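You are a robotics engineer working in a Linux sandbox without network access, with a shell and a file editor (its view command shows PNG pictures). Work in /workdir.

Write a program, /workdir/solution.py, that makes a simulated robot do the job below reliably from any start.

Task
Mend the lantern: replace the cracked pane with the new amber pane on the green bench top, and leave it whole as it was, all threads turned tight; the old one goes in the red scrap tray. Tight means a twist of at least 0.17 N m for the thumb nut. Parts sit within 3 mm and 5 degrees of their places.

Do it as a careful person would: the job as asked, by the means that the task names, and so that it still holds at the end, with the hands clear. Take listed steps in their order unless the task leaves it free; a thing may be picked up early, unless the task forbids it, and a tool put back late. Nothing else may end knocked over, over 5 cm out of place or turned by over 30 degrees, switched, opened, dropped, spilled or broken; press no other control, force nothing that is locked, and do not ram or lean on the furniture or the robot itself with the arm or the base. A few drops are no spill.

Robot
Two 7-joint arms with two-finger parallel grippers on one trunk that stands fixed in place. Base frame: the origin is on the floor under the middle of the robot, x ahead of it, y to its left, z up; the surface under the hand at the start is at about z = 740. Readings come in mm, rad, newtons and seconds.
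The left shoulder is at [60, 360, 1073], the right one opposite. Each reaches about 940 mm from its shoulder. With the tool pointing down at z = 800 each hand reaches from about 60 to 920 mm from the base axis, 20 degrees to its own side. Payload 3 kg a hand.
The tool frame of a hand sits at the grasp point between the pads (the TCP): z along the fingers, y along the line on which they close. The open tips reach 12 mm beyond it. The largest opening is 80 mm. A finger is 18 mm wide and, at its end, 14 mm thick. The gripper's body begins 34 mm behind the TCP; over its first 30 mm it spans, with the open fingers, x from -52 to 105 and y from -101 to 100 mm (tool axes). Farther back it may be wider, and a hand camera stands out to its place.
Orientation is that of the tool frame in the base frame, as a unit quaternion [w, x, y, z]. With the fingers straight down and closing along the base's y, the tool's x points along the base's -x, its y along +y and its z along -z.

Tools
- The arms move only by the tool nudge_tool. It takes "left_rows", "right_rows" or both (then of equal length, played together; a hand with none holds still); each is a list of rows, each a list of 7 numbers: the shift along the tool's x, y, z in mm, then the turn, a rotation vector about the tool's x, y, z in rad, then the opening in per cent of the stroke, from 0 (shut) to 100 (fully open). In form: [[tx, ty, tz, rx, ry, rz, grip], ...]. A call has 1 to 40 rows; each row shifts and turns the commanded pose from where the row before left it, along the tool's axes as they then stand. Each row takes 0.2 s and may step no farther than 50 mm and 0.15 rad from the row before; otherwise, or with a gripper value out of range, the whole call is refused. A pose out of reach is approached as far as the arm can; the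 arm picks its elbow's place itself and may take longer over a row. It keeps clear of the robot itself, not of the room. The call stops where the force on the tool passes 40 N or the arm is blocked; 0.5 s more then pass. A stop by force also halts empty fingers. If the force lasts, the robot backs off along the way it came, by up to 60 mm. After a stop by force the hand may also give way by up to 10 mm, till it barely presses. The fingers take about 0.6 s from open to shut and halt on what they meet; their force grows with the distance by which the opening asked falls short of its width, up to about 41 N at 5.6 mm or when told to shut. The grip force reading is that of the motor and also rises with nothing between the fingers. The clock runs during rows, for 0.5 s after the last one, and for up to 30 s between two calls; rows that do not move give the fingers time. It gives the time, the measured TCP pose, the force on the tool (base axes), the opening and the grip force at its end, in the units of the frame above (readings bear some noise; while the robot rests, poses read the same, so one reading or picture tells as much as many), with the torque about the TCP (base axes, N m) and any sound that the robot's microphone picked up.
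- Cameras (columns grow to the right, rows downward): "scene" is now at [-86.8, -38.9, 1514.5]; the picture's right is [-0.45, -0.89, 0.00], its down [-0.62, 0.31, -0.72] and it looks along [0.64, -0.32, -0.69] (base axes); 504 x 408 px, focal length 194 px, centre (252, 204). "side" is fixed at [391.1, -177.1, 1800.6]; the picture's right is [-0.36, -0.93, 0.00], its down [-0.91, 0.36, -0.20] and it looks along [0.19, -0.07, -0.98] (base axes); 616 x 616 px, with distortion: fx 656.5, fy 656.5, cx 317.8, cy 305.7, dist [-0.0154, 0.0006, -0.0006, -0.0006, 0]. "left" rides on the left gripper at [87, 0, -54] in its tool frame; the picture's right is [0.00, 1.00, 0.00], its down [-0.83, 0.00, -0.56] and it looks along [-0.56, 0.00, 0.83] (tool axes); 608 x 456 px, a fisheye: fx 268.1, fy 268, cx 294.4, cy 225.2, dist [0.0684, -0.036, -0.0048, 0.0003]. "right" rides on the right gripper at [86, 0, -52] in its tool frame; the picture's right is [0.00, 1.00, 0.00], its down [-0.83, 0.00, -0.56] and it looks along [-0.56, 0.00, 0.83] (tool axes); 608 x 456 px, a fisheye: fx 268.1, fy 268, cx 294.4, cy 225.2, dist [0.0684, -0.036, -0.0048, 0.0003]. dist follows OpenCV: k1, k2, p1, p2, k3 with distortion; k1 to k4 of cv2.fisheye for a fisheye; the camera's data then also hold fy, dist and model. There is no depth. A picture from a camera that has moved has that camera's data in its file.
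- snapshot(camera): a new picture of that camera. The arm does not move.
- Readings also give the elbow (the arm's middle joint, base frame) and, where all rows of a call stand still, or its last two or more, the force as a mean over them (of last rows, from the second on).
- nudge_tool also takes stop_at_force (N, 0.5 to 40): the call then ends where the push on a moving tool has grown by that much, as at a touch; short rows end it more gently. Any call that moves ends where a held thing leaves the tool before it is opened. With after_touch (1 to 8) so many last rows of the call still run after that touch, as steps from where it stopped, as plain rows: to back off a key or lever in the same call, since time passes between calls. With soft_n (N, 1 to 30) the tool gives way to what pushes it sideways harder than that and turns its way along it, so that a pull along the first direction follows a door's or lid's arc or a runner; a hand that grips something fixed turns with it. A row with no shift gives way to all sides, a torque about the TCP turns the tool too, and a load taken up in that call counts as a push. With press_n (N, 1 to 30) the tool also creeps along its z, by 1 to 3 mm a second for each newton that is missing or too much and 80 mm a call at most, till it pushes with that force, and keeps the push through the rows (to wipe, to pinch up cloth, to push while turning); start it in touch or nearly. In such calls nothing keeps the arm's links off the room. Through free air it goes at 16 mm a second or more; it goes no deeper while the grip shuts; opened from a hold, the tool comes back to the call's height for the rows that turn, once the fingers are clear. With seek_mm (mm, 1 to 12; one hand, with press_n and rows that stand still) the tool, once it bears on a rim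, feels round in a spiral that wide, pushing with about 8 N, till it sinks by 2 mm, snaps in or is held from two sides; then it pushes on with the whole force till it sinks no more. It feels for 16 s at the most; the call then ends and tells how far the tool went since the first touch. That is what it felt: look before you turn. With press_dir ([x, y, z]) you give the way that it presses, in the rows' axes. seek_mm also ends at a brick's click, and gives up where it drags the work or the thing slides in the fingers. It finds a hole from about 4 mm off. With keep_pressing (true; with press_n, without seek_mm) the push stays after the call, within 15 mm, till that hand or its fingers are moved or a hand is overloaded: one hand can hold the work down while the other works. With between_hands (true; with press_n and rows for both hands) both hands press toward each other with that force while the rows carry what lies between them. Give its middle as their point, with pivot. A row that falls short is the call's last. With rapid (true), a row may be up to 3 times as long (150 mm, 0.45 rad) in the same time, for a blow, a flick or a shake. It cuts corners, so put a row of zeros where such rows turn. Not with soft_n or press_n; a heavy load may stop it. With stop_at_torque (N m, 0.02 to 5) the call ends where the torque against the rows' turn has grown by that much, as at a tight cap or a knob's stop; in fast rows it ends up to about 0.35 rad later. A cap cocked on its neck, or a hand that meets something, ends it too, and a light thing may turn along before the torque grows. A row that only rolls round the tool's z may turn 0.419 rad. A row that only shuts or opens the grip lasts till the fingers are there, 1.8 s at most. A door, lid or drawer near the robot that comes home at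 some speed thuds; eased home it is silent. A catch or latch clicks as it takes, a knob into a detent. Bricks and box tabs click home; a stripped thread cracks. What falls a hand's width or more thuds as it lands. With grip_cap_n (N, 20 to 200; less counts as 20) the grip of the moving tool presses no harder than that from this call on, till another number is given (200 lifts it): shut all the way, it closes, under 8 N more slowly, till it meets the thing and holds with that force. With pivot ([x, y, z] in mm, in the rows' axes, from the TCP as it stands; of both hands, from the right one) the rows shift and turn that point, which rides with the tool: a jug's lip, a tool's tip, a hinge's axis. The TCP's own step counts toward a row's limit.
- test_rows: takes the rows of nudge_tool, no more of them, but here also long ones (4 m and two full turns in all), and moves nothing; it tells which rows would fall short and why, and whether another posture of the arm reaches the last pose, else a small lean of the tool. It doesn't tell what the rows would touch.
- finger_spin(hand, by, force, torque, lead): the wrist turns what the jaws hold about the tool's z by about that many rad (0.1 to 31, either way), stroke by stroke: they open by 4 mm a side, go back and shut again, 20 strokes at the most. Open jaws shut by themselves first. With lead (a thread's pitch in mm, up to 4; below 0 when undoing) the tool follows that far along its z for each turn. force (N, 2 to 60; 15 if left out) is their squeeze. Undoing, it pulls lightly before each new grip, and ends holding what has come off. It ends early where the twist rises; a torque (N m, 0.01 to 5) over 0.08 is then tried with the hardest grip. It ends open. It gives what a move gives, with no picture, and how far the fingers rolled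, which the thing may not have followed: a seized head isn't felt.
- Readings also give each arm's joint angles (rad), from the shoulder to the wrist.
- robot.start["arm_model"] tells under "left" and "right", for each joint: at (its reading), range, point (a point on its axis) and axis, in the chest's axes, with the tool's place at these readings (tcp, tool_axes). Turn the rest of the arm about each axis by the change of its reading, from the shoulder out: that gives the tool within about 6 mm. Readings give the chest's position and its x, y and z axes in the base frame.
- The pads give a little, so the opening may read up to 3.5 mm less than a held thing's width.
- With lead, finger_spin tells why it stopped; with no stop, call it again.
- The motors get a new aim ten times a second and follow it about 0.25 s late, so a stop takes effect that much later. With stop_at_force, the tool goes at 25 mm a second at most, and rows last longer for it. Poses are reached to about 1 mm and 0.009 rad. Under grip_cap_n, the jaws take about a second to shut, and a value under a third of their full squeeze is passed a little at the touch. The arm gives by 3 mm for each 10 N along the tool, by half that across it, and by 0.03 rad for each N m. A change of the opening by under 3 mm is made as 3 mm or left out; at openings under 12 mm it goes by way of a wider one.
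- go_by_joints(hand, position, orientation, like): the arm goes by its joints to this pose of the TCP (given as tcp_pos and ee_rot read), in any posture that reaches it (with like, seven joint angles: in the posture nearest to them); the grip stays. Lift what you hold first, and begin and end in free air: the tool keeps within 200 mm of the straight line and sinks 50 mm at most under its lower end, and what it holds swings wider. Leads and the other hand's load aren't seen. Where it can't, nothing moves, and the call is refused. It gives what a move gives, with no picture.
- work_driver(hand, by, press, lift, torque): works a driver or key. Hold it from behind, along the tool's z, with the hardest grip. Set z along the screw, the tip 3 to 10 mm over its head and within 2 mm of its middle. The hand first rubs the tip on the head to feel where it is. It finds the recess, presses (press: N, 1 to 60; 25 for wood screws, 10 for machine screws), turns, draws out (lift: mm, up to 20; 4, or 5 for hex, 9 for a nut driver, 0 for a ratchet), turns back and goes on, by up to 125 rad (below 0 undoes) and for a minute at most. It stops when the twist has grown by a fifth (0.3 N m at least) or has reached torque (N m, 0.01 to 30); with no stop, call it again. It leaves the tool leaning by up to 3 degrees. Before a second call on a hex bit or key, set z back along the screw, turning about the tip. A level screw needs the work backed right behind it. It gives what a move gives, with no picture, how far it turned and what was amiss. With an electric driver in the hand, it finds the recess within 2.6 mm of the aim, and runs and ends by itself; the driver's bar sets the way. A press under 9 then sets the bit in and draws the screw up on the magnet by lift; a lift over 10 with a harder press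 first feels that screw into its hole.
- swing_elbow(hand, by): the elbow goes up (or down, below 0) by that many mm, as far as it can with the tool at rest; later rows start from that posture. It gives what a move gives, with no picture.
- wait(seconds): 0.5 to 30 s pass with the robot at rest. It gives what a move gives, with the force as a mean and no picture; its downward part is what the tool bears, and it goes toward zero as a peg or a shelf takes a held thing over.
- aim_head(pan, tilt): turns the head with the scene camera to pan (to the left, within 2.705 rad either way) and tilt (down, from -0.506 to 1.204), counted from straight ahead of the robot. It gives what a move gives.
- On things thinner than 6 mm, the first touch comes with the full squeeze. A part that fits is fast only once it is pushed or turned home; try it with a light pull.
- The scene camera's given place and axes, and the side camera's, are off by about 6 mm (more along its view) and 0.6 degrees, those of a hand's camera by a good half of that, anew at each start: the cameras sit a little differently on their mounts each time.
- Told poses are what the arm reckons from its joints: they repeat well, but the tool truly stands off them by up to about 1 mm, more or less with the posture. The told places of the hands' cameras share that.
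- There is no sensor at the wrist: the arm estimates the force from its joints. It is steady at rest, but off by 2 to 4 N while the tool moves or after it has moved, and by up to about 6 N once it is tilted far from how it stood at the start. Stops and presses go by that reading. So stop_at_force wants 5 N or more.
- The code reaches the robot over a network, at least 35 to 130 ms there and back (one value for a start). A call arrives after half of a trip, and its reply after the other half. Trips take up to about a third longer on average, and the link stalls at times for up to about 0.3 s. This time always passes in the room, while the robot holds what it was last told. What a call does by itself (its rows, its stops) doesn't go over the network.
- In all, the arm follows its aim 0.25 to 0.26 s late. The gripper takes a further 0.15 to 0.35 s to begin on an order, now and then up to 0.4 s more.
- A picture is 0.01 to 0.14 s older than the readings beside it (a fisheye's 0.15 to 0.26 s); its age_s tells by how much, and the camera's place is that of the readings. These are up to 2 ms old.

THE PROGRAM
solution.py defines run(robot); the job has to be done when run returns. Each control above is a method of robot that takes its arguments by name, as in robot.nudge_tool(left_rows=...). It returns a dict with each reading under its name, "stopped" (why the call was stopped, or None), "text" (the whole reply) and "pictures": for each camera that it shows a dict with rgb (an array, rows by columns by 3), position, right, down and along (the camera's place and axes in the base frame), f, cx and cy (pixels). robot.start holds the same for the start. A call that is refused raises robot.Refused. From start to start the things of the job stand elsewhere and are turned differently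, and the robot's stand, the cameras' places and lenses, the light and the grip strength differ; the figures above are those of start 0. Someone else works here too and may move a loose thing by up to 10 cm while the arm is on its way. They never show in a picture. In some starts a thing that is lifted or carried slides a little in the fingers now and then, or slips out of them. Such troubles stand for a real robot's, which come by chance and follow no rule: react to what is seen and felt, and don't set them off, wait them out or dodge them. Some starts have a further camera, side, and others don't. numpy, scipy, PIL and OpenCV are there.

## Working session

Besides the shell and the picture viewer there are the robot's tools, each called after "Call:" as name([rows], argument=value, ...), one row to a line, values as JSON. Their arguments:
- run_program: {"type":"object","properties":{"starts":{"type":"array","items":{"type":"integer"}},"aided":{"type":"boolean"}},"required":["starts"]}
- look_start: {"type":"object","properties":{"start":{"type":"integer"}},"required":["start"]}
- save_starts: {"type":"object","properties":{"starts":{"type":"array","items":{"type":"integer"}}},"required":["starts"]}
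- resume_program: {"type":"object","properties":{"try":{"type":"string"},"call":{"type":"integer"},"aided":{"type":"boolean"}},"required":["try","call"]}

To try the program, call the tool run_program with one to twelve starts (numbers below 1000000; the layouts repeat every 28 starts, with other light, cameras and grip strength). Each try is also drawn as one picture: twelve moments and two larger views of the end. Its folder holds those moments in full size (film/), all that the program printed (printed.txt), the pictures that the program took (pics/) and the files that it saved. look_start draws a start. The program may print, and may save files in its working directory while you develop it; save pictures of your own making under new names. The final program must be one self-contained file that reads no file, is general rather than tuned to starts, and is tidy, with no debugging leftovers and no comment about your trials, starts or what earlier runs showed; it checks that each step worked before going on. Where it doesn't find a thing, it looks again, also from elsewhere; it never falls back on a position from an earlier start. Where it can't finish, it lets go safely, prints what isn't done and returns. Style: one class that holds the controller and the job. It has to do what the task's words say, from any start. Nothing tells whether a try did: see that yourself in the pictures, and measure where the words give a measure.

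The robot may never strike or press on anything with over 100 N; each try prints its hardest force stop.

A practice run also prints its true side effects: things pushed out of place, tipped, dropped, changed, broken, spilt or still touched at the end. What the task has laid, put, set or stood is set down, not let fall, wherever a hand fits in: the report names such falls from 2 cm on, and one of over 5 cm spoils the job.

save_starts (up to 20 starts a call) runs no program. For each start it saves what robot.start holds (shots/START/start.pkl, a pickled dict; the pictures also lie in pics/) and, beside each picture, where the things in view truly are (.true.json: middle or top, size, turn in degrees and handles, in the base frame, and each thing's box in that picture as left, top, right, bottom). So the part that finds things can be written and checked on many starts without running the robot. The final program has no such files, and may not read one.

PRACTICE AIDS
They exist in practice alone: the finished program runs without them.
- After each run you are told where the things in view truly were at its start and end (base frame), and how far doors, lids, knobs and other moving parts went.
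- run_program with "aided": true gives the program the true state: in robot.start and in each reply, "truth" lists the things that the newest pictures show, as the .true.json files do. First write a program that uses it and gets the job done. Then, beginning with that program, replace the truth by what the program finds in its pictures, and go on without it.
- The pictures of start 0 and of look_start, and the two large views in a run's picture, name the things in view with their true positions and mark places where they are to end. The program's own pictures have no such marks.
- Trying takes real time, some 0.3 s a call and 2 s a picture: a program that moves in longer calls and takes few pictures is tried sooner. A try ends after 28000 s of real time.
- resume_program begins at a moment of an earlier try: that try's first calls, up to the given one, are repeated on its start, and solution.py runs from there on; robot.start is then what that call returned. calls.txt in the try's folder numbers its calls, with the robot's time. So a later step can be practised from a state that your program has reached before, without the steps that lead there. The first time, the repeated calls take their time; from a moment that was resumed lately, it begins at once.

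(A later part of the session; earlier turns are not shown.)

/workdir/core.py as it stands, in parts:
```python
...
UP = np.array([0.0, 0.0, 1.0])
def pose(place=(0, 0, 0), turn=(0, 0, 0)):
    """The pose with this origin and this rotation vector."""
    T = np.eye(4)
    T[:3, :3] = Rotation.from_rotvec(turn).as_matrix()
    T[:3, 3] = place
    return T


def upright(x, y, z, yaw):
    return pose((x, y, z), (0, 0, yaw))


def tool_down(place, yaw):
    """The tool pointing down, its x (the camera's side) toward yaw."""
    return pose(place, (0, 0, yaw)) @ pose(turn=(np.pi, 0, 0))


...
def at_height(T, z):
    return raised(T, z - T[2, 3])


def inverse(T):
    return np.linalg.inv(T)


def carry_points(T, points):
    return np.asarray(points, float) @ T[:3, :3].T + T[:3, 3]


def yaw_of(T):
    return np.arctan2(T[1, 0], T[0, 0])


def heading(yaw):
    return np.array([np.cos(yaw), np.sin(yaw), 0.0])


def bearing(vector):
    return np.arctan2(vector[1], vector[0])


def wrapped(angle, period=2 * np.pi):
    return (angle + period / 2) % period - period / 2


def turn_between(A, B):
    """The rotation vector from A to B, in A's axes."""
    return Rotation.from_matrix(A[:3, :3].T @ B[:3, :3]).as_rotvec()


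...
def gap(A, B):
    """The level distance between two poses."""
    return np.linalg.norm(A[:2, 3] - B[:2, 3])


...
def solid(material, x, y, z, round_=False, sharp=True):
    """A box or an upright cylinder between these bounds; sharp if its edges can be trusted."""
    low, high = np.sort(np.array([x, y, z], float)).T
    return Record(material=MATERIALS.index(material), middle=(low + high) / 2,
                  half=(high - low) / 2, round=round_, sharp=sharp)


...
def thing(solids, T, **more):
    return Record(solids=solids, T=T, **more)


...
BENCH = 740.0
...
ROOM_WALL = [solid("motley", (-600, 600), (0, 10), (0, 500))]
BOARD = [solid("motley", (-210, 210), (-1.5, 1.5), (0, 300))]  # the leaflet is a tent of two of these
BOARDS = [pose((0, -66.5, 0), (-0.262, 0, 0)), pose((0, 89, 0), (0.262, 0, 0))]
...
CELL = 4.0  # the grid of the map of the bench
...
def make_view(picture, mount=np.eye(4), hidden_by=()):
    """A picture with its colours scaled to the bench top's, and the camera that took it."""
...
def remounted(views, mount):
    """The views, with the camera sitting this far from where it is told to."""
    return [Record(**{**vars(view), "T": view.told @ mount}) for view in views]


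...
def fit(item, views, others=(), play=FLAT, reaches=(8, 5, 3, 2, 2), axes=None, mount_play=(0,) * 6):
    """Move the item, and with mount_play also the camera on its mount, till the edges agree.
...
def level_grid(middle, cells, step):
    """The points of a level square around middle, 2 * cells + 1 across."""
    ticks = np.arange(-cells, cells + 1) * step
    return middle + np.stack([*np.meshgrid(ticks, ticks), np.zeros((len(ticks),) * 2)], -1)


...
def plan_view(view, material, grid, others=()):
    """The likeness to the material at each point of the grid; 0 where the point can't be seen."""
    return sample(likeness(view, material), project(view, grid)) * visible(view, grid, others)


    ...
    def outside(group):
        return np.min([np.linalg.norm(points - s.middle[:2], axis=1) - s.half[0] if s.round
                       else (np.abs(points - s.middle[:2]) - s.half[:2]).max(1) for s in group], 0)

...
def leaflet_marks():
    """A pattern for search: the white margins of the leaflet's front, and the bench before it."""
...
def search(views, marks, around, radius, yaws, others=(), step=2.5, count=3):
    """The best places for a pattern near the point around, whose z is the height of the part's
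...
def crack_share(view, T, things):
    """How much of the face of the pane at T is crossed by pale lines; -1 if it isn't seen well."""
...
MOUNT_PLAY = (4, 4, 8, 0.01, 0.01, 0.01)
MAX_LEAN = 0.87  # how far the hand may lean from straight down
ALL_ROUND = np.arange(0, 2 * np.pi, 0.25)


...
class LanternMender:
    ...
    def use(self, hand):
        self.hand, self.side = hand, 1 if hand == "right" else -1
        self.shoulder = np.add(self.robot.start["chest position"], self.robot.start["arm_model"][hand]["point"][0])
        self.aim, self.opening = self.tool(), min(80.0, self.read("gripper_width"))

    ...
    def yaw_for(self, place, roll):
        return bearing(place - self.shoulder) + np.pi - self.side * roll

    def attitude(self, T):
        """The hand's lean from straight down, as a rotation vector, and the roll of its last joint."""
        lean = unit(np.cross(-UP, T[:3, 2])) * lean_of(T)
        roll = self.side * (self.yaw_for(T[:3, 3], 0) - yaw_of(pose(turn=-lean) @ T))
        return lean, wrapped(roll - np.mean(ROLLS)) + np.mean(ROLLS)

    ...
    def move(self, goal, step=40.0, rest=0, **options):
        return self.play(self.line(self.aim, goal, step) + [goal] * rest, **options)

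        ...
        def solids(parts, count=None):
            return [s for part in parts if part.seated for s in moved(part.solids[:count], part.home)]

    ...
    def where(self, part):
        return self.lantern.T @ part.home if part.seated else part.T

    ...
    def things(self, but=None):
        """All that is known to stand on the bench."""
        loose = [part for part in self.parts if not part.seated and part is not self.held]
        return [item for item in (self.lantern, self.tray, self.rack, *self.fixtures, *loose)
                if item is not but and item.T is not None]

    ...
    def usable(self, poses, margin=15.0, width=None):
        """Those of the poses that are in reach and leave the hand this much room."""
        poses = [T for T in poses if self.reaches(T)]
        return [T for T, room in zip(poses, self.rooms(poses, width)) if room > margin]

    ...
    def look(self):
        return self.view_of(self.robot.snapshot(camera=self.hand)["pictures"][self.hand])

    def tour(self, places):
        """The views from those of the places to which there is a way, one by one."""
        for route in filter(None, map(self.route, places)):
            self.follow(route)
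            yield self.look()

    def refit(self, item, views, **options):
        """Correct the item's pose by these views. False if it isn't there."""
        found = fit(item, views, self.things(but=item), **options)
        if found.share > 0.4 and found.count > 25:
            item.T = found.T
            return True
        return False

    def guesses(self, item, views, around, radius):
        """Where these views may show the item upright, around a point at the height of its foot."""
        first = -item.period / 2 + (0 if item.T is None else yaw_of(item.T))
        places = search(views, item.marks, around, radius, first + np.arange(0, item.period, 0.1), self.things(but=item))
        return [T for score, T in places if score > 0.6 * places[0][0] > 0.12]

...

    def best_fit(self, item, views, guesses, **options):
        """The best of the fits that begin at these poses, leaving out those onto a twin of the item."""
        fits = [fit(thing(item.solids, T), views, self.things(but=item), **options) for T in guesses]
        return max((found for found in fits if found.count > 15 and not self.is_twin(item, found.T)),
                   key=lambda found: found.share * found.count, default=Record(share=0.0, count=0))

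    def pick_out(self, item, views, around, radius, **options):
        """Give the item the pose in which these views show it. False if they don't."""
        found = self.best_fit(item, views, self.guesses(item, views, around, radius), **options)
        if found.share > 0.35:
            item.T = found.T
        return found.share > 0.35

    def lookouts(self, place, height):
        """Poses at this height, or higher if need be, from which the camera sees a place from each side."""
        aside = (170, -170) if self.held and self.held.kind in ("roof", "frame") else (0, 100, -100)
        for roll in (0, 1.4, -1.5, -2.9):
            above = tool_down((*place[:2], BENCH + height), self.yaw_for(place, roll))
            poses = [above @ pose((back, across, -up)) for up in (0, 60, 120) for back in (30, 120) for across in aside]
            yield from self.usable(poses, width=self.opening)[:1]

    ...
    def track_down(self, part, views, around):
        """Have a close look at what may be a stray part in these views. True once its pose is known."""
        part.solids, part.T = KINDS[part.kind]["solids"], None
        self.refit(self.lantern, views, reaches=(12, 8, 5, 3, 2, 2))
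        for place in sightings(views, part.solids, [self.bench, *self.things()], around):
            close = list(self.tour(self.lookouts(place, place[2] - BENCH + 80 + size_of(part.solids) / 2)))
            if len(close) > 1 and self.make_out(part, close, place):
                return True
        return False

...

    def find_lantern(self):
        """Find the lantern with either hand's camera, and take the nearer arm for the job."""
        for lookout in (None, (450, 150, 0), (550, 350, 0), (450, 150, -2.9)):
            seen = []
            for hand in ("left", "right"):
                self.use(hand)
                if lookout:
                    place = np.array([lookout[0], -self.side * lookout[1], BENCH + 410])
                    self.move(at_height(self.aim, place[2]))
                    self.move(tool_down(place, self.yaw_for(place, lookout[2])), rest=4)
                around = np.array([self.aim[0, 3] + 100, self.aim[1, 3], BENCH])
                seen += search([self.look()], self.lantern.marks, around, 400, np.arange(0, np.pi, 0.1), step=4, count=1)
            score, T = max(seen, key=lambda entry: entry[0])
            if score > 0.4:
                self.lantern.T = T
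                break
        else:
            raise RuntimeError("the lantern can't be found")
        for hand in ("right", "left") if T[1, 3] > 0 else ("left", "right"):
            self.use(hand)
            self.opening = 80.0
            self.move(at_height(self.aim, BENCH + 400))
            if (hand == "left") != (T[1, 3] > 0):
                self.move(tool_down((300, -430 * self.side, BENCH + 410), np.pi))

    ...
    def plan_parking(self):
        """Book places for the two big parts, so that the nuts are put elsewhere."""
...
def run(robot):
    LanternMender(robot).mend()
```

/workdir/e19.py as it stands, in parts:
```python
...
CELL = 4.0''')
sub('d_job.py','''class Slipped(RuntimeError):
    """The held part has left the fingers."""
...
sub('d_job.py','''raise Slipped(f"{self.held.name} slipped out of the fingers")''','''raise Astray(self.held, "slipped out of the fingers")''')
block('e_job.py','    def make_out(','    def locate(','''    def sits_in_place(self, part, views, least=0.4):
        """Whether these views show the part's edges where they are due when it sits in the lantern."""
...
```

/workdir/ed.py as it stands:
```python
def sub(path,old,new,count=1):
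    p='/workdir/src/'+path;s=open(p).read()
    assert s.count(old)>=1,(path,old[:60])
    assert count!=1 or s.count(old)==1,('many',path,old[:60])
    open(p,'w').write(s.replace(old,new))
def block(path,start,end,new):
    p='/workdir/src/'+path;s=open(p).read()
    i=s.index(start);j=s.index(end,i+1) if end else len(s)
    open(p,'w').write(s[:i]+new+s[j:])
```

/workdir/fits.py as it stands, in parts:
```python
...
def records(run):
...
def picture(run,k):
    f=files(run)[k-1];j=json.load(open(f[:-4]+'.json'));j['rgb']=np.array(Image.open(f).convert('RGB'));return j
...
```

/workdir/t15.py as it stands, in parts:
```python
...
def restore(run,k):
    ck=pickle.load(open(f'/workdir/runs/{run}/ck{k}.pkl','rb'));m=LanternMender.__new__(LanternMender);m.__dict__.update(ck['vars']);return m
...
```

```bash
cd /workdir && cat > e21.py <<'E'
from ed import *
block('e_job.py','    def refit(self','    def guesses(','')
sub('e_job.py','''        self.refit(self.lantern, views, reaches=(12, 8, 5, 3, 2, 2))
''','''        found = fit(self.lantern, views, self.things(but=self.lantern), reaches=(12, 8, 5, 3, 2, 2))
        if found.share > 0.4:  # the part may have knocked it aside
            self.lantern.T = found.T
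''')
sub('e_job.py','def best_fit(self, item, views, guesses, **options):','def best_fit(self, item, views, guesses):')
sub('e_job.py','self.things(but=item), **options) for T in guesses]','self.things(but=item)) for T in guesses]')
sub('e_job.py','def pick_out(self, item, views, around, radius, **options):','def pick_out(self, item, views, around, radius):')
sub('e_job.py','self.guesses(item, views, around, radius), **options)','self.guesses(item, views, around, radius))')
block('e_job.py','    def find_lantern(',None,'''    # ------------------------------------------------------------------------- taking stock

    def spot_lantern(self, lookout):
        """Seek the lantern with both hands' cameras, and take the nearer arm for the job.
        lookout is where the hands go for it, as (x, y to their own side, roll), if anywhere."""
        seen, self.mount = [], np.eye(4)
        for hand in ("left", "right"):
            self.use(hand)
            if lookout:
                place = np.array([lookout[0], -self.side * lookout[1], BENCH + 410])
                self.move(at_height(self.aim, place[2]))
                self.move(tool_down(place, self.yaw_for(place, lookout[2])), rest=4)
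            around = np.array([self.aim[0, 3] + 100, self.aim[1, 3], BENCH])
            seen += search([self.look()], self.lantern.marks, around, 400, HALF_ROUND, step=4, count=1)
        score, T = max(seen, key=lambda entry: entry[0])
        if score < 0.4:
            return False
        self.lantern.T = T
        idle, busy = ("right", "left") if T[1, 3] > 0 else ("left", "right")
        for hand in (idle, busy):
            self.use(hand)
            self.opening = 80.0
            self.move(at_height(self.aim, BENCH + 400))
            if hand == idle:
                self.move(tool_down((300, -430 * self.side, BENCH + 410), np.pi))
        return True

    def survey_bench(self):
        """Look over the bench from high up and fix the lantern roughly. Gives the views, if that works."""
        middle, views = self.lantern.T[:3, 3], []
        for roll, shift in ((0, (90, -200)), (0, (90, 200)), (0, (30, 0)), (-2.9, (0, 0))):
            self.move(tool_down(middle + 370 * UP, self.yaw_for(middle, roll)) @ pose((*shift, 0)), rest=4)
            views.append(self.look())
        # The last two views are from opposite sides, so a camera that sits askew errs in opposite ways.
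        A, B = (search([view], self.lantern.marks, middle, 150, HALF_ROUND, count=1)[0][1] for view in views[2:])
        between = upright(*(A[:3, 3] + B[:3, 3]) / 2, yaw_of(A))
        found = fit(thing(self.lantern.solids, between), views[2:], reaches=(8, 5, 3, 3), mount_play=MOUNT_PLAY)
        if found.share < 0.5:
            return None
        self.lantern.T, self.mount = found.T, found.mount
        self.map_bench(remounted(views, self.mount))
        return views

    def map_bench(self, views):
        """Note where the views show bare bench, the wall that rises from its back edge, and the leaflet."""
        self.cells = level_grid(self.lantern.T[:3, 3], 150, CELL)
        seen = np.max([plan_view(view, "bench", self.cells) for view in views], 0) > 0.5
        self.bare = cv2.morphologyEx(seen.astype(np.uint8), cv2.MORPH_CLOSE, np.ones((3, 3)))
        inner = self.cells[cv2.erode(self.bare, np.ones((7, 7))) > 0]
        middle, sides, angle = cv2.minAreaRect(inner[:, :2].astype(np.float32))
        back = heading(np.radians(angle) + np.pi / 2 * (sides[0] > sides[1]))
        back *= np.sign(back[:2] @ middle)
        depth, length = np.sort(sides) / 2 + 3 * CELL
        self.bench = thing([solid("bench", (-length, length), (-depth, depth), (-30, 0))],
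                           upright(*middle, BENCH, bearing(back) - np.pi / 2))
        self.fixtures = [thing(ROOM_WALL, self.bench.T @ pose((0, depth, 0)))]
        around, facing = self.lantern.T[:3, 3], yaw_of(self.bench.T)
        for radius, play, step in ((400, 1.0, 4), (20, 0.08, 2)):
            yaws = facing + play * np.linspace(-1, 1, 11 + int(30 * play))
            (score, T), = search(views[:4], leaflet_marks(), around, radius, yaws, [self.lantern], step, 1)
            around, facing = T[:3, 3], yaw_of(T)
        if score > 0.4:
            self.fixtures += [thing(BOARD, T @ board) for board in BOARDS]

    def side_lookouts(self):
        """For each pane a pose, if there is one, from which the camera sees it from outside."""
        middle, places = self.lantern.T[:3, 3], []
        for pane in self.panes:
            outward = bearing(self.where(pane)[:3, 3] - middle)
            poses = [tool_down(middle + 170 * UP + far * heading(outward + aside), outward + turn) @ pose((-87, 0, 0))
                     for far in (217, 185, 155) for aside in (0, 0.4, -0.4) for turn in (0, 0.45, -0.45, 0.9, -0.9)]
            places += self.usable(poses, width=self.opening)[:1]
        return places

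    def calibrate(self):
        """Look at the lantern from all round, which also tells how the camera sits on the hand.
        Gives the views, if they all agree."""
        middle = self.lantern.T[:3, 3]
        above = [tool_down(middle + height * UP, self.yaw_for(middle, roll))
                 for height, roll in ((280, -3.0), (200, -2.9), (200, -1.5), (200, 1.3))]
        places = self.usable(above, width=self.opening) + self.side_lookouts()
        views = list(self.tour(sorted(places, key=lambda T: self.attitude(T)[1])))
        if len(views) < 4:
            return None
        found = fit(self.lantern, views, reaches=(12, 8, 8, 5, 3, 2, 2), mount_play=MOUNT_PLAY)
        self.lantern.T, self.mount = found.T, found.mount
        views = remounted(views, self.mount)
        shares = [fit(self.lantern, [view], play=(0.1, 0.1, 0, 0, 0, 0), reaches=(2,)).share for view in views]
        return views if min(shares) > 0.35 else None

    def spot_crack(self, views):
        """Take as the old pane the one that shows pale lines, or else the only one that can't be seen."""
        shares = np.array([max(crack_share(view, self.where(pane), [self.lantern]) for view in views)
                           for pane in self.panes])
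        second, most = np.sort(shares)[-2:]
        if most > 0.08 and most > 2 * second:
            self.old_pane = self.panes[shares.argmax()]
        elif most < 0.06 and (shares < 0).sum() == 1:
            self.old_pane = self.panes[shares.argmin()]
        else:
            return False
        self.old_pane.name, self.new_pane.home = "the cracked pane", self.old_pane.home
        return True

    def pick_out_around(self, item, views, height):
        """Find a thing on the bench near the lantern; if these views don't show it, in new ones."""
        around = self.lantern.T[:3, 3] + height * UP
        if self.pick_out(item, views, around, 450):
            return
        for yaw in np.arange(0, 2 * np.pi, np.pi / 3):
            views = list(self.tour(self.lookouts(around + 200 * heading(yaw), 360)))
            if views and self.pick_out(item, views, around + 200 * heading(yaw), 300):
                return
        raise RuntimeError(f"{item.name} can't be found")

    def take_stock(self):
        for lookout in (None, (450, 150, 0), (550, 350, 0), (450, 150, -2.9)):
            high = self.spot_lantern(lookout) and self.survey_bench()
            close = high and self.calibrate()
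            if close and self.spot_crack(close):
                break
        else:
            raise RuntimeError("the lantern and its cracked pane can't be made out")
        high = remounted(high, self.mount)
        self.map_bench(high + close)
        self.pick_out_around(self.tray, high, 0)
        self.pick_out_around(self.new_pane, high, 8)
        self.rack.T, self.lantern.period = self.new_pane.T, np.pi / 2  # no thing is ever turned round far
        self.plan_parking()
''')
sub('d_job.py','ALL_ROUND = np.arange(0, 2 * np.pi, 0.25)\n','ALL_ROUND, HALF_ROUND = np.arange(0, 2 * np.pi, 0.25), np.arange(0, np.pi, 0.1)\n')
E
python e21.py && ./build.sh && grep -n "refit\|mount_camera\|find_lantern\|map_bare" core.py harness.py; cat > t45.py <<'E'
from fits import *
from t30 import *
import os,sys
from multiprocessing import Pool
def one(run):
    try: R=records(run);cal=[r for r in R if len(r['views'])>4][0];m=restore(run,1)
    except Exception as e: return None
    k0=R[0]['views'][0]['k']-2
    hid=R[0]['views'][0]['hidden_by'][0];v0=make_view(picture(run,k0+2));rel=inverse(v0.told)@hid.T
    def mv(k):
        v=make_view(picture(run,k),m.mount);v.hidden_by=[thing(hid.solids,v.told@rel)];return v
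    V=[mv(k0+i) for i in range(4)];C=[mv(v['k']) for v in cal['views']]
    old=m.fixtures;out=run[4:]
    for W in (V,V+C):
        m.map_bench(W);f=m.fixtures
        out+=f' | wall {carry_points(inverse(old[2].T),f[0].T[:3,3])[1]:.0f} {np.degrees(turn_between(old[2].T,f[0].T)[2]):.1f}'+(f' leaf {gap(f[1].T,old[0].T):.0f} {np.degrees(wrapped(yaw_of(f[1].T)-yaw_of(old[0].T))):.1f}' if len(f)>1 else ' NONE')
    return out+f' size {m.bench.solids[0].half[:2].round(0)} yaw {np.degrees(yaw_of(m.bench.T)):.1f}'
if __name__=='__main__':
    seen={}
    for r in sorted(os.listdir('runs')):
        if r[:3] in('048','051','053'): seen[r.split('start')[1]]=r
    with Pool(2) as p:
        for o in p.imap(one,seen.values()):
            if o: print(o)
E
time python t45.py
```

```text
start10 | wall 0 0.0 leaf 1 0.2 | wall 0 0.0 leaf 1 0.2 size [472. 274.] yaw -45.0
start12 | wall -1 -0.1 leaf 1 0.3 | wall -3 0.2 leaf 3 -0.2 size [476. 269.] yaw -44.5
start2 | wall -2 -0.0 leaf 1 0.1 | wall 2 -0.0 leaf 1 0.1 size [470. 270.] yaw -90.0
start29 | wall 1 -0.3 leaf 2 -0.3 | wall 0 -0.0 leaf 3 0.2 size [473. 271.] yaw -89.7
start3 | wall 2 0.0 leaf 3 -1.4 | wall 2 0.0 leaf 3 -1.4 size [450. 270.] yaw -90.0
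start37 | wall 0 0.0 leaf 6 -0.7 | wall 0 0.0 leaf 6 -0.7 size [469. 267.] yaw -45.0
start4 | wall 3 -0.4 leaf 1 -0.3 | wall 0 0.0 leaf 5 -0.7 size [472. 269.] yaw -44.6
start7 | wall 0 0.0 leaf 4 0.9 | wall 0 0.0 leaf 4 0.9 size [470. 270.] yaw -90.0
start0 | wall -0 0.0 leaf 2 0.4 | wall 0 0.0 leaf 2 0.4 size [470. 270.] yaw -90.0
start1 | wall 0 0.0 leaf 1 -0.0 | wall 0 0.0 leaf 1 -0.0 size [468. 270.] yaw -90.0
start11 | wall -0 0.0 leaf 2 0.2 | wall -0 0.0 leaf 2 0.2 size [472. 267.] yaw -44.7
start14 | wall 0 0.0 leaf 1 0.1 | wall 0 0.0 leaf 1 0.1 size [470. 268.] yaw -90.0
start15 | wall -0 0.0 leaf 1 -0.1 | wall 0 0.0 leaf 1 -0.1 size [466. 272.] yaw -90.0
start18 | wall 2 -0.3 leaf 1 0.3 | wall 0 0.0 leaf 1 -0.1 size [473. 274.] yaw -45.0
start21 | wall 0 -0.0 leaf 3 0.1 | wall 0 0.0 leaf 3 0.1 size [472. 268.] yaw -90.0
start22 | wall -4 -0.0 leaf 2 0.2 | wall 0 0.0 leaf 2 0.2 size [472. 268.] yaw -90.0
start5 | wall 1 -0.1 leaf 1 -0.7 | wall 0 0.0 leaf 1 -0.3 size [479. 269.] yaw -44.6
start6 | wall 0 0.0 leaf 1 0.3 | wall 0 0.0 leaf 1 0.3 size [472. 270.] yaw -90.0
start8 | wall 0 -0.0 leaf 3 -0.2 | wall -0 0.1 leaf 3 -0.1 size [470. 268.] yaw -44.7
start9 | wall 0 0.0 leaf 4 -0.6 | wall 0 0.0 leaf 4 -0.6 size [469. 265.] yaw -45.0
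start100 | wall -2 0.0 leaf 2 0.5 | wall 2 0.0 leaf 2 0.5 size [472. 268.] yaw -90.0
start101 | wall -0 0.0 leaf 2 -0.5 | wall 0 0.0 leaf 2 -0.5 size [469. 267.] yaw -45.0
start102 | wall -5 0.3 leaf 5 0.6 | wall 0 0.0 leaf 1 0.2 size [472. 274.] yaw -45.3
start104 | wall 0 0.0 leaf 0 -0.5 | wall 0 0.0 leaf 0 -0.5 size [468. 268.] yaw -90.0
start105 | wall -0 -0.0 leaf 1 0.4 | wall -0 -0.0 leaf 1 0.4 size [474. 268.] yaw -90.0
start106 | wall -0 0.0 leaf 1 -0.3 | wall 0 0.0 leaf 1 -0.3 size [470. 268.] yaw -90.0
start107 | wall 0 0.0 leaf 4 0.6 | wall 0 0.0 leaf 4 0.6 size [470. 268.] yaw -90.0
start108 | wall -0 0.0 leaf 1 0.4 | wall 0 0.0 leaf 1 0.4 size [470. 266.] yaw -44.7
start109 | wall -0 0.0 leaf 2 -0.1 | wall 0 0.0 leaf 2 -0.1 size [468. 268.] yaw -90.0
start110 | wall -0 0.0 leaf 1 0.2 | wall 0 0.0 leaf 1 0.2 size [470. 269.] yaw -45.0
start111 | wall -3 0.6 leaf 2 -0.3 | wall 0 0.0 leaf 2 -0.4 size [470. 270.] yaw -90.0
real	2m5.250s
user	3m22.906s
sys	0m3.565s
```

```bash
cd /workdir && ls && cat stub.py && cat harness.py && wc -l src/*.py core.py && cat build.sh
```

```text
__pycache__
build.sh
core.py
dev.py
drop.py
dv.py
e1.py
e10.py
e11.py
e12.py
e13.py
e14.py
e15.py
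e16.py
e17.py
e18.py
e19.py
e2.py
e20.py
e21.py
e3.py
e4.py
e5.py
e6.py
e7.py
e8.py
e9.py
ed.py
fallback_044.py
fits.py
harness.py
layouts.py
lg.sh
mont.py
mv.py
my
pics
pv.py
rs.sh
runs
see.py
shots
show.py
sm.py
solution.py
src
src_035
start0
stub.py
summ.py
t1.py
t10.py
t11.py
t12.py
t13.py
t14.py
t15.py
t16.py
t17.py
t18.py
t19.py
t2.py
t20.py
t21.py
t22.py
t23.py
t24.py
t3.py
t30.py
t31.py
t32.py
t33.py
t34.py
t35.py
t36.py
t37.py
t38.py
t39.py
t4.py
t40.py
t41.py
t42.py
t43.py
t44.py
t45.py
t5.py
t6.py
t7.py
t8.py
t9.py
tw.py
tw2.py
xlib.py
xp.py
import sys;sys.path.insert(0,"/workdir")
import harness
def run(robot):
    harness.run(robot)
"""dev harness: logging + checkpoints around core.LanternMender"""
import sys,os,pickle,time,json,traceback,builtins
sys.path.insert(0,'/workdir')
import numpy as np, core
from core import *
np.set_printoptions(suppress=True,precision=2,linewidth=250)
LOG=None;QUIET=[];SHARES=[];STEP=[0]
def log(*a):
    global LOG
    if LOG is None: LOG=open('log.txt','w')
    print(*a,file=LOG,flush=True)
class Proxy:
    def __init__(s,r,n0=0):
        s.r=r;s.n=n0;s.t=r.start.get('time_s',0);s.start=r.start;s.Refused=r.Refused;s.truth=r.start.get('truth',[]);s.m=None;s.snaps=0;s.verbose=True
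    def heldlog(s):
        m=s.m;T=m.tool()@m.hold;h={'nut':11,'roof':24,'frame':7,'pane':43.5}[m.held.kind];c=carry_points(T,(0,0,h))
        t=min([t for t in s.truth if m.held.kind in t['name']] or [None],key=lambda t:t and np.linalg.norm(np.array(t['centre'])-c))
        if t:
            d=(np.array(t['centre'])-c)
            if np.linalg.norm(d)>3.5: log('    HELD off',d,'tilt',t['tilt'],round(np.degrees(tilt_of(T))))
    def __getattr__(s,name):
        f=getattr(s.r,name)
        def g(**k):
            o=f(**k);s.n+=1;s.t=o.get('time_s',s.t)
            if name=='snapshot': s.snaps+=1;s.truth=o.get('truth',[]);s.m and s.m.held and s.heldlog();log(f'  #{s.n} snap',*[f"[{t['name']} {t['centre']} yaw{t['yaw']} tilt{t['tilt']}]" for t in s.truth if t.get('tilt',0)>2 and not(s.m and s.m.held and s.m.held.kind in t['name'])])
            else:
                h=s.m.hand if s.m else 'right'
                extra=[l.replace('the force on the tool changed by as much as was asked','force').replace('; the commanded pose','|').split('|')[0].replace('stopped in ','').replace(' (right hand)','').replace(' (left hand)','')[:150] for l in o['text'].split('\n') if l and not l.startswith(('left','right','time_s','chest','head'))]
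                rows=k.get(h+'_rows',[])
                opt={a:b for a,b in k.items() if not a.endswith('_rows')}
                if h+'_tcp_pos' in o: log(f"  #{s.n} [{s.t:.0f}] {name if name!='nudge_tool' else len(rows)} {opt or ''} p{o[h+'_tcp_pos']} F{o[h+'_contact_force']} Mz{o[h+'_moment'][2]} w{o[h+'_gripper_width']} q7 {o[h+'_joint angles'][6]}",*extra)
            return o
        return g
def fmt(T): return f"({T[0,3]:.1f},{T[1,3]:.1f},{T[2,3]:.1f} yaw{np.degrees(yaw_of(T)):.1f} tilt{np.degrees(np.arccos(min(1,abs(T[2,2])))):.1f})"
def install(m,P):
    f0=core.fit;BUSY=[0];mv=core.make_view;REC=open('fits.pkl','wb')
    def make_view(*a,**k):
        v=mv(*a,**k);v.k=P.snaps;v.n=P.n;return v
    core.make_view=make_view
    def fit(item,views,*a,**k):
        if BUSY[0]:
            r=f0(item,views,*a,**k);SHARES.append(r.share);return r
        if k.get('reaches')==(6,2): 
            r=f0(item,views,*a,**k);QUIET.append(f'{r.count}/{r.share:.2f}');return r
        rec=dict(item=thing(item.solids,item.T),views=[dict(k=v.k,n=v.n,mount=inverse(v.told)@v.T,hidden_by=v.hidden_by) for v in views],a=a,k=k,truth=P.truth,hand=m.hand)
        r=f0(item,views,*a,**k);rec['r']=r;pickle.dump(rec,REC);REC.flush();c=carry_points(r.T,np.mean([np.min([s.middle-s.half for s in item.solids[:1]],0),np.max([s.middle+s.half for s in item.solids[:1]],0)],0))
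        T=[t for t in P.truth if 'centre' in t];tt=''
        want={id(NUT):'nut',id(ROOF):'roof',id(FRAME):'frame',id(TRAY):'tray'}.get(id(item.solids),'pane' if item.solids[0] is PANE[0] else 'white lantern')
        T=[t for t in T if want in t['name']]
        if T:
            t=min(T,key=lambda t:np.linalg.norm(np.array(t['centre'])-c))
            top=carry_points(r.T,[0,0,t['size'][2]/2]);tt=f" err{top-np.array(t['centre'])} {np.degrees(wrapped(yaw_of(r.T)-np.radians(t['yaw']),np.pi/2)):.1f} tilt{t['tilt']}"
        log(f"    fit {want} {len(views)}v share {r.share:.2f} n{r.count} {fmt(r.T)} moved{r.T[:3,3]-item.T[:3,3]}{tt}")
        return r
    core.fit=fit
    s0=core.search
    def search(*a,**k):
        r=s0(*a,**k);log('    search',a[1][0][0],*[f'{s:.2f}@{T[0,3]:.0f},{T[1,3]:.0f},{T[2,3]:.0f}/{np.degrees(yaw_of(T)):.0f}' for s,T in r]);return r
    core.search=search
    p0=core.pane_shift
    def ps(v,T):
        r=p0(v,T);t=min([t for t in P.truth if t['name']=='amber pane'] or [dict(centre=[0,0,0])],key=lambda t:np.linalg.norm(np.array(t['centre'])-T[:3,3]));log('    pane_shift',r,'true',carry_points(inverse(T),t['centre']));return r
    core.pane_shift=ps
    c0=core.crack_share
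    def crack(*a):
        r=c0(*a)
        if r>=0: log("    crack",fmt(a[1]),round(r,3))
        return r
    core.crack_share=crack
    b0=LanternMender.best_fit
    def best_fit(self,item,views,guesses,**k):
        BUSY[0]=len(guesses)>3;r=b0(self,item,views,guesses,**k)
        if BUSY[0]: log('    best of',len(guesses),f'{len(views)}v',f'{r.share:.2f}',r.count,r.count and fmt(r.T),r.count and r.T[:3,2],[(t['centre'],t['yaw'],t['tilt']) for t in P.truth if getattr(item,'kind','?') in t['name']])
        BUSY[0]=0;return r
    LanternMender.best_fit=best_fit
    SEE=open('see.pkl','wb')
    def meta(views): return [dict(k=v.k,n=v.n,mount=inverse(v.told)@v.T,hidden_by=v.hidden_by) for v in views]
    def mine(kind): return [(t['centre'],t['yaw'],t['tilt']) for t in P.truth if kind in t['name'] and 'centre' in t and not (kind=='pane' and t['centre'][2]==795 and t['tilt']==0)]
    g0=core.sightings
    def sightings(views,solids,things,around):
        r=g0(views,solids,things,around);log('    sightings',len(views),np.round(r).tolist())
        pickle.dump(dict(what='sight',views=meta(views),solids=solids,things=things,around=around,truth=P.truth,r=r),SEE);SEE.flush();return r
    core.sightings=sightings
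    o0=LanternMender.make_out;t0=core.tally;LAST=[0,[]]
    def tally(*a):
        LAST[0]=t0(*a);return LAST[0]
    core.tally=tally
    def make_out(self,part,views,place):
        rec=dict(what='make',views=meta(views),solids=part.solids,things=[thing(t.solids,t.T) for t in (self.bench,*self.things())],place=place,truth=P.truth,kind=part.kind)
        BUSY[0]=1;SHARES.clear();r=o0(self,part,views,place);BUSY[0]=0;rec['T']=part.T;pickle.dump(rec,SEE);SEE.flush()
        h={'nut':11,'roof':24,'frame':7,'pane':43.5}[part.kind]
        log('    MADE',part.kind,len(views),r and f'{carry_points(self.where(part),(0,0,h)).round(1).tolist()} yaw{np.degrees(yaw_of(self.where(part))):.0f} tilt{np.degrees(tilt_of(self.where(part))):.0f} seated{int(part.seated)}','best',max([(round(float(v+s),2),round(float(v),2)) for v,s in zip(LAST[0]@probes(part.solids)[1],SHARES)]),'TRUE',mine(part.kind));return r
    LanternMender.make_out=make_out
    i0=LanternMender.sits_in_place
    def sits_in_place(self,part,views,least=.4):
        f=f0(thing(part.solids,self.lantern.T@part.home),views,self.things(),SNUG,(3,2,2));log(f'    SITS {part.kind} {len(views)}v {f.share:.2f} n{f.count}');b=BUSY[0];BUSY[0]=1;r=i0(self,part,views,least);BUSY[0]=b;return r
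    LanternMender.sits_in_place=sits_in_place
    a0=LanternMender.awkward_grasp
    def awkward_grasp(self,part):
        t=time.process_time();G=a0(self,part);T=self.where(part)@G;log(f'    awkward tip{lean_of(G):.2f} lean{lean_of(T):.2f} cam{T[2,0]:.2f} G{G[:3,3]} stretch{self.stretch(T):.0f} cpu{time.process_time()-t:.1f}');return G
    LanternMender.awkward_grasp=awkward_grasp
    for name in 'find take lift let_go park regrasp seat lower lay_in_tray unscrew screw_down dragged stroke_range comes_off check_hold calibrate'.split()+EXTRA:
        def wrap(name,f):
            def g(self,*a,**k):
                name=='dragged' or log(f' > {name}',*[getattr(x,'name','') for x in a]);r=f(self,*a,**k)
                if name=='check_hold': log('    hold',self.hold[:3,3],Rotation.from_matrix(self.hold[:3,:3]@np.diag([1,-1,-1])).as_rotvec().round(3).tolist())
                elif name=='dragged': log(f' < dragged {r:.3f}',*QUIET[:6],[t['yaw'] for t in P.truth if t['name']=='white lantern']);QUIET.clear()
                elif r is not None and name!='calibrate': log(f' < {name}',r)
                return r
            return g
        if hasattr(LanternMender,name): setattr(LanternMender,name,wrap(name,getattr(LanternMender,name)))
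EXTRA=['recover','set_right','give_up','tray_holds_pane']
def run(robot,resume=None,until=None,before=None):
    first=0
    if resume:
        ck=pickle.load(open(resume,'rb'));P=Proxy(robot,ck['n']);P.start=ck['start']
        m=LanternMender.__new__(LanternMender);m.__dict__.update(ck['vars']);m.robot=P;first=ck['step']
        for p in m.parts:
            s=p.solids;vars(p).update(KINDS[p.kind]);p.solids=PANE+RACK if len(s)>len(p.solids) else p.solids
    else:
        P=Proxy(robot);m=LanternMender(P)
    P.m=m;install(m,P)
    if before: before(m)
    all_steps=m.steps;t0=time.time()
    def steps():
        out=[]
        for k,(name,f) in enumerate(all_steps()):
            if k<first or (until is not None and k>until): continue
            def g(k=k,name=name,f=f):
                STEP[0]=k;log(f'== step {k} {name} call {P.n} t {P.t:.0f} real {time.time()-t0:.0f} cpu {time.process_time():.0f}')
                v={a:b for a,b in vars(m).items() if a not in('robot','steps','play','lift')}
                pickle.dump(dict(vars=v,n=P.n,step=k,start={a:b for a,b in P.start.items() if a!='pictures'}),open(f'ck{k}.pkl','wb'))
                try: f()
                except BaseException as e:
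                    log('EXC',repr(e),*[f.name for f in traceback.extract_tb(e.__traceback__) if f.name not in('g','<lambda>')]);raise
            out.append((name,g))
        return out
    m.steps=steps
    m.mend()
    log(f'== end call {P.n} t {P.t:.0f} real {time.time()-t0:.0f} cpu {time.process_time():.0f}')

def forced(chances,seed=0,times=(0.5,6)):
    """before-hook: open the fingers at a random moment after the first lift-off of a step"""
    def before(m):
        rng=np.random.default_rng(int(abs(m.robot.start['right_tcp_pos'][0])*100+abs(m.robot.start['left_tcp_pos'][1])*7)+seed)
        due=[None];done=set();p0=m.play;l0=m.lift;P=m.robot
        def lift():
            key=(id(m.held),STEP[0])
            if key not in done:
                done.add(key)
                if rng.random()<chances.get(STEP[0],chances.get(m.held.kind,0)): due[0]=P.t+rng.uniform(*times)
            l0()
        def play(poses,openings=None,**k):
            if due[0] is not None and (not m.held or k): due[0]=None
            if due[0] is not None:
                n=max(0,int((due[0]-P.t)/0.2)-1)
                if n<min(len(poses),36):
                    due[0]=None;part,m.held=m.held,None;poses=(poses+poses[-1:]*3)[:n+3]
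                    p0(poses,[0]*n+[part.width+10]*3);m.held=part;m.opening=0;log('  FORCED drop',part.kind,fmt(m.tool()))
                    raise Astray(part,'forced')
            return p0(poses,openings,**k)
        m.play=play;m.lift=lift
    return before
   101 src/a_geometry.py
    78 src/b_models.py
   400 src/c_vision.py
   294 src/d_job.py
   276 src/e_job.py
   450 src/f_job.py
  1599 core.py
  3198 total
#!/bin/bash
cd /workdir; cat src/[a-z]_*.py > core.py
```

```bash
cd /workdir && cat src/a_geometry.py src/b_models.py
```

```text
"""Mend the lantern: take it apart, swap the cracked pane and put it together again.

One arm does the work and looks with its own camera. Parts are found by their colours and then
placed exactly by fitting the edges of a small solid model to the pictures. Lengths are in mm,
angles in rad, and a pose is a 4 x 4 matrix in the base frame.
"""
from types import SimpleNamespace as Record

import cv2
import numpy as np
from scipy.ndimage import gaussian_filter
from scipy.optimize import differential_evolution
from scipy.spatial.transform import Rotation

# ---------------------------------------------------------------------------------- poses

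UP = np.array([0.0, 0.0, 1.0])


def pose(place=(0, 0, 0), turn=(0, 0, 0)):
    """The pose with this origin and this rotation vector."""
    T = np.eye(4)
    T[:3, :3] = Rotation.from_rotvec(turn).as_matrix()
    T[:3, 3] = place
    return T


def upright(x, y, z, yaw):
    return pose((x, y, z), (0, 0, yaw))


def tool_down(place, yaw):
    """The tool pointing down, its x (the camera's side) toward yaw."""
    return pose(place, (0, 0, yaw)) @ pose(turn=(np.pi, 0, 0))


def shifted(T, by):
    return pose(by) @ T


def raised(T, by):
    return shifted(T, (0, 0, by))


def backed(tool, by):
    return tool @ pose((0, 0, -by))


def at_height(T, z):
    return raised(T, z - T[2, 3])


def inverse(T):
    return np.linalg.inv(T)


def carry_points(T, points):
    return np.asarray(points, float) @ T[:3, :3].T + T[:3, 3]


def yaw_of(T):
    return np.arctan2(T[1, 0], T[0, 0])


def heading(yaw):
    return np.array([np.cos(yaw), np.sin(yaw), 0.0])


def bearing(vector):
    return np.arctan2(vector[1], vector[0])


def wrapped(angle, period=2 * np.pi):
    return (angle + period / 2) % period - period / 2


def turn_between(A, B):
    """The rotation vector from A to B, in A's axes."""
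    return Rotation.from_matrix(A[:3, :3].T @ B[:3, :3]).as_rotvec()


def levelled(T):
    return upright(*T[:3, 3], yaw_of(T))


def tilt_of(T):
    return np.arccos(np.clip(T[2, 2], -1, 1))


def lean_of(tool):
    return np.pi - tilt_of(tool)


def gap(A, B):
    """The level distance between two poses."""
    return np.linalg.norm(A[:2, 3] - B[:2, 3])


def unit(vectors):
    return vectors / (np.linalg.norm(vectors, axis=-1, keepdims=True) + 1e-9)


# --------------------------------------------------------------------------------- models

# How the sides and the top of each material look, once the bench top is scaled to its colour here.
COLOURS = {"bench": ((92, 120, 105), (92, 120, 105)), "black": ((20, 20, 20), (38, 40, 40)),
           "wood": ((42, 33, 23), (88, 67, 56)), "white": ((125, 128, 127), (125, 128, 127)),
           "amber": ((100, 70, 28), (150, 95, 28)), "brass": ((45, 42, 12), (120, 100, 45)),
           "red": ((108, 21, 20), (130, 30, 30)), "pine": ((85, 80, 55), (185, 170, 125)),
           "motley": ((125, 128, 127), (125, 128, 127)), "hand": ((0, 0, 0), (0, 0, 0))}
MATERIALS = list(COLOURS)
PALETTE = np.array(list(COLOURS.values()), float)
# The range of log(red / green), log(blue / green) and brightness in which each is recognised.
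TINTS = {"bench": ((-0.5, -0.13), (-0.32, -0.03), (22, 175)), "black": ((-0.11, 0.09), (-0.13, 0.13), (0, 95)),
         "wood": ((0.09, 0.45), (-0.42, 0.0), (12, 120)), "white": ((-0.14, 0.14), (-0.17, 0.12), (50, 400)),
         "amber": ((0.2, 0.9), (-2.5, -0.36), (22, 220)), "brass": ((-0.3, 0.4), (-2.5, -0.42), (12, 400)),
         "red": ((0.5, 3.0), (-0.3, 0.3), (20, 200)), "pine": ((0.02, 0.25), (-0.45, -0.16), (105, 400)),
         "paper": ((-0.12, 0.14), (-0.14, 0.12), (80, 400))}


def solid(material, x, y, z, round_=False, sharp=True):
    """A box or an upright cylinder between these bounds; sharp if its edges can be trusted."""
    low, high = np.sort(np.array([x, y, z], float)).T
    return Record(material=MATERIALS.index(material), middle=(low + high) / 2,
                  half=(high - low) / 2, round=round_, sharp=sharp)


def rod(material, radius, z, x=0.0, y=0.0, sharp=True):
    return solid(material, (x - radius, x + radius), (y - radius, y + radius), z, True, sharp)


def moved(solids, T):
    """The solids in a pose that turns them by right angles only."""
    return [Record(**{**vars(s), "middle": carry_points(T, s.middle), "half": np.abs(T[:3, :3]) @ s.half})
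            for s in solids]


def thing(solids, T, **more):
    return Record(solids=solids, T=T, **more)


def ring(material, outer, inner, z):
    """Four bars around an opening; outer and inner are the half sizes in x and y."""
    return ([solid(material, (-outer[0], outer[0]), (s * inner[1], s * outer[1]), z) for s in (-1, 1)]
            + [solid(material, (s * inner[0], s * outer[0]), (-inner[1], inner[1]), z) for s in (-1, 1)])


def fingers(width):
    """The fingers at this opening, in the tool frame."""
    return ([solid("hand", (-10, 10), (s * width / 2, s * (width / 2 + 14)), (-10, 11)) for s in (-1, 1)]
            + [solid("hand", (-11, 11), (s * (width / 2 + 4), s * (width / 2 + 28)), (-36, -8)) for s in (-1, 1)])


PALM = [solid("hand", (-52, 27), (-101, 101), (-50, -36))]  # what hides things from the hand's camera
HAND = [solid("hand", (-25, 25), (-101, 101), (-100, -34)), solid("hand", (-52, 0), (-22, 22), (-100, -47)),
        solid("hand", (0, 72), (-22, 22), (-110, -68)), solid("hand", (70, 105), (-22, 22), (-100, -47)),
        rod("hand", 50, (-270, -100))]

BENCH = 740.0
# Every part has its origin in the middle of its underside.
WALL = 52.0  # from the lantern's axis to its panes, and to its studs in x and y
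PANE_TOP, POST_TOP, STUD_TOP = 87.0, 100.0, 134.0
SEAT = {"pane": 12.0, "frame": 100.0, "roof": 114.0, "nut": 120.0}  # heights in the lantern
STUDS = [(-WALL, -WALL), (WALL, WALL)]
POSTS = [solid("white", (a * 42, a * 62), (b * 42, b * 62), (12, POST_TOP)) for a in (-1, 1) for b in (-1, 1)]
BODY = [solid("white", (-68, 68), (-68, 68), (0, 12)), rod("white", 20, (12, 62), sharp=False), *POSTS,
        *[rod("brass", 3, (POST_TOP, STUD_TOP - 2), x, y) for x, y in STUDS]]
PANE = [solid("amber", (-46.5, 46.5), (-2.5, 2.5), (0, PANE_TOP))]
FRAME = ring("wood", (64, 64), (40, 40), (0, 14))
ROOF = [solid("black", (-64, 64), (-64, 64), (0, 6)), rod("black", 34, (6, 16), sharp=False),
        rod("black", 22, (16, 26), sharp=False), rod("black", 13.5, (26, 48), sharp=False)]
NUT = [rod("brass", 12.2, (8, 19)), rod("brass", 8, (0, 8)), rod("brass", 9, (21.9, 22))]
RACK = [solid("pine", (-61.5, 61.5), (-21.5, 21.5), (-8, 16))]
TRAY = ring("red", (85, 75), (81, 71), (0, 25)) + [solid("red", (-81, 81), (-71, 71), (0, 4), sharp=False)]
SCRAP = [solid("amber", (-81, 81), (-71, 71), (4, 9))]  # where the old pane may lie in the tray

ROOM_WALL = [solid("motley", (-600, 600), (0, 10), (0, 500))]
BOARD = [solid("motley", (-210, 210), (-1.5, 1.5), (0, 300))]  # the leaflet is a tent of two of these
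BOARDS = [pose((0, -66.5, 0), (-0.262, 0, 0)), pose((0, 89, 0), (0.262, 0, 0))]
```

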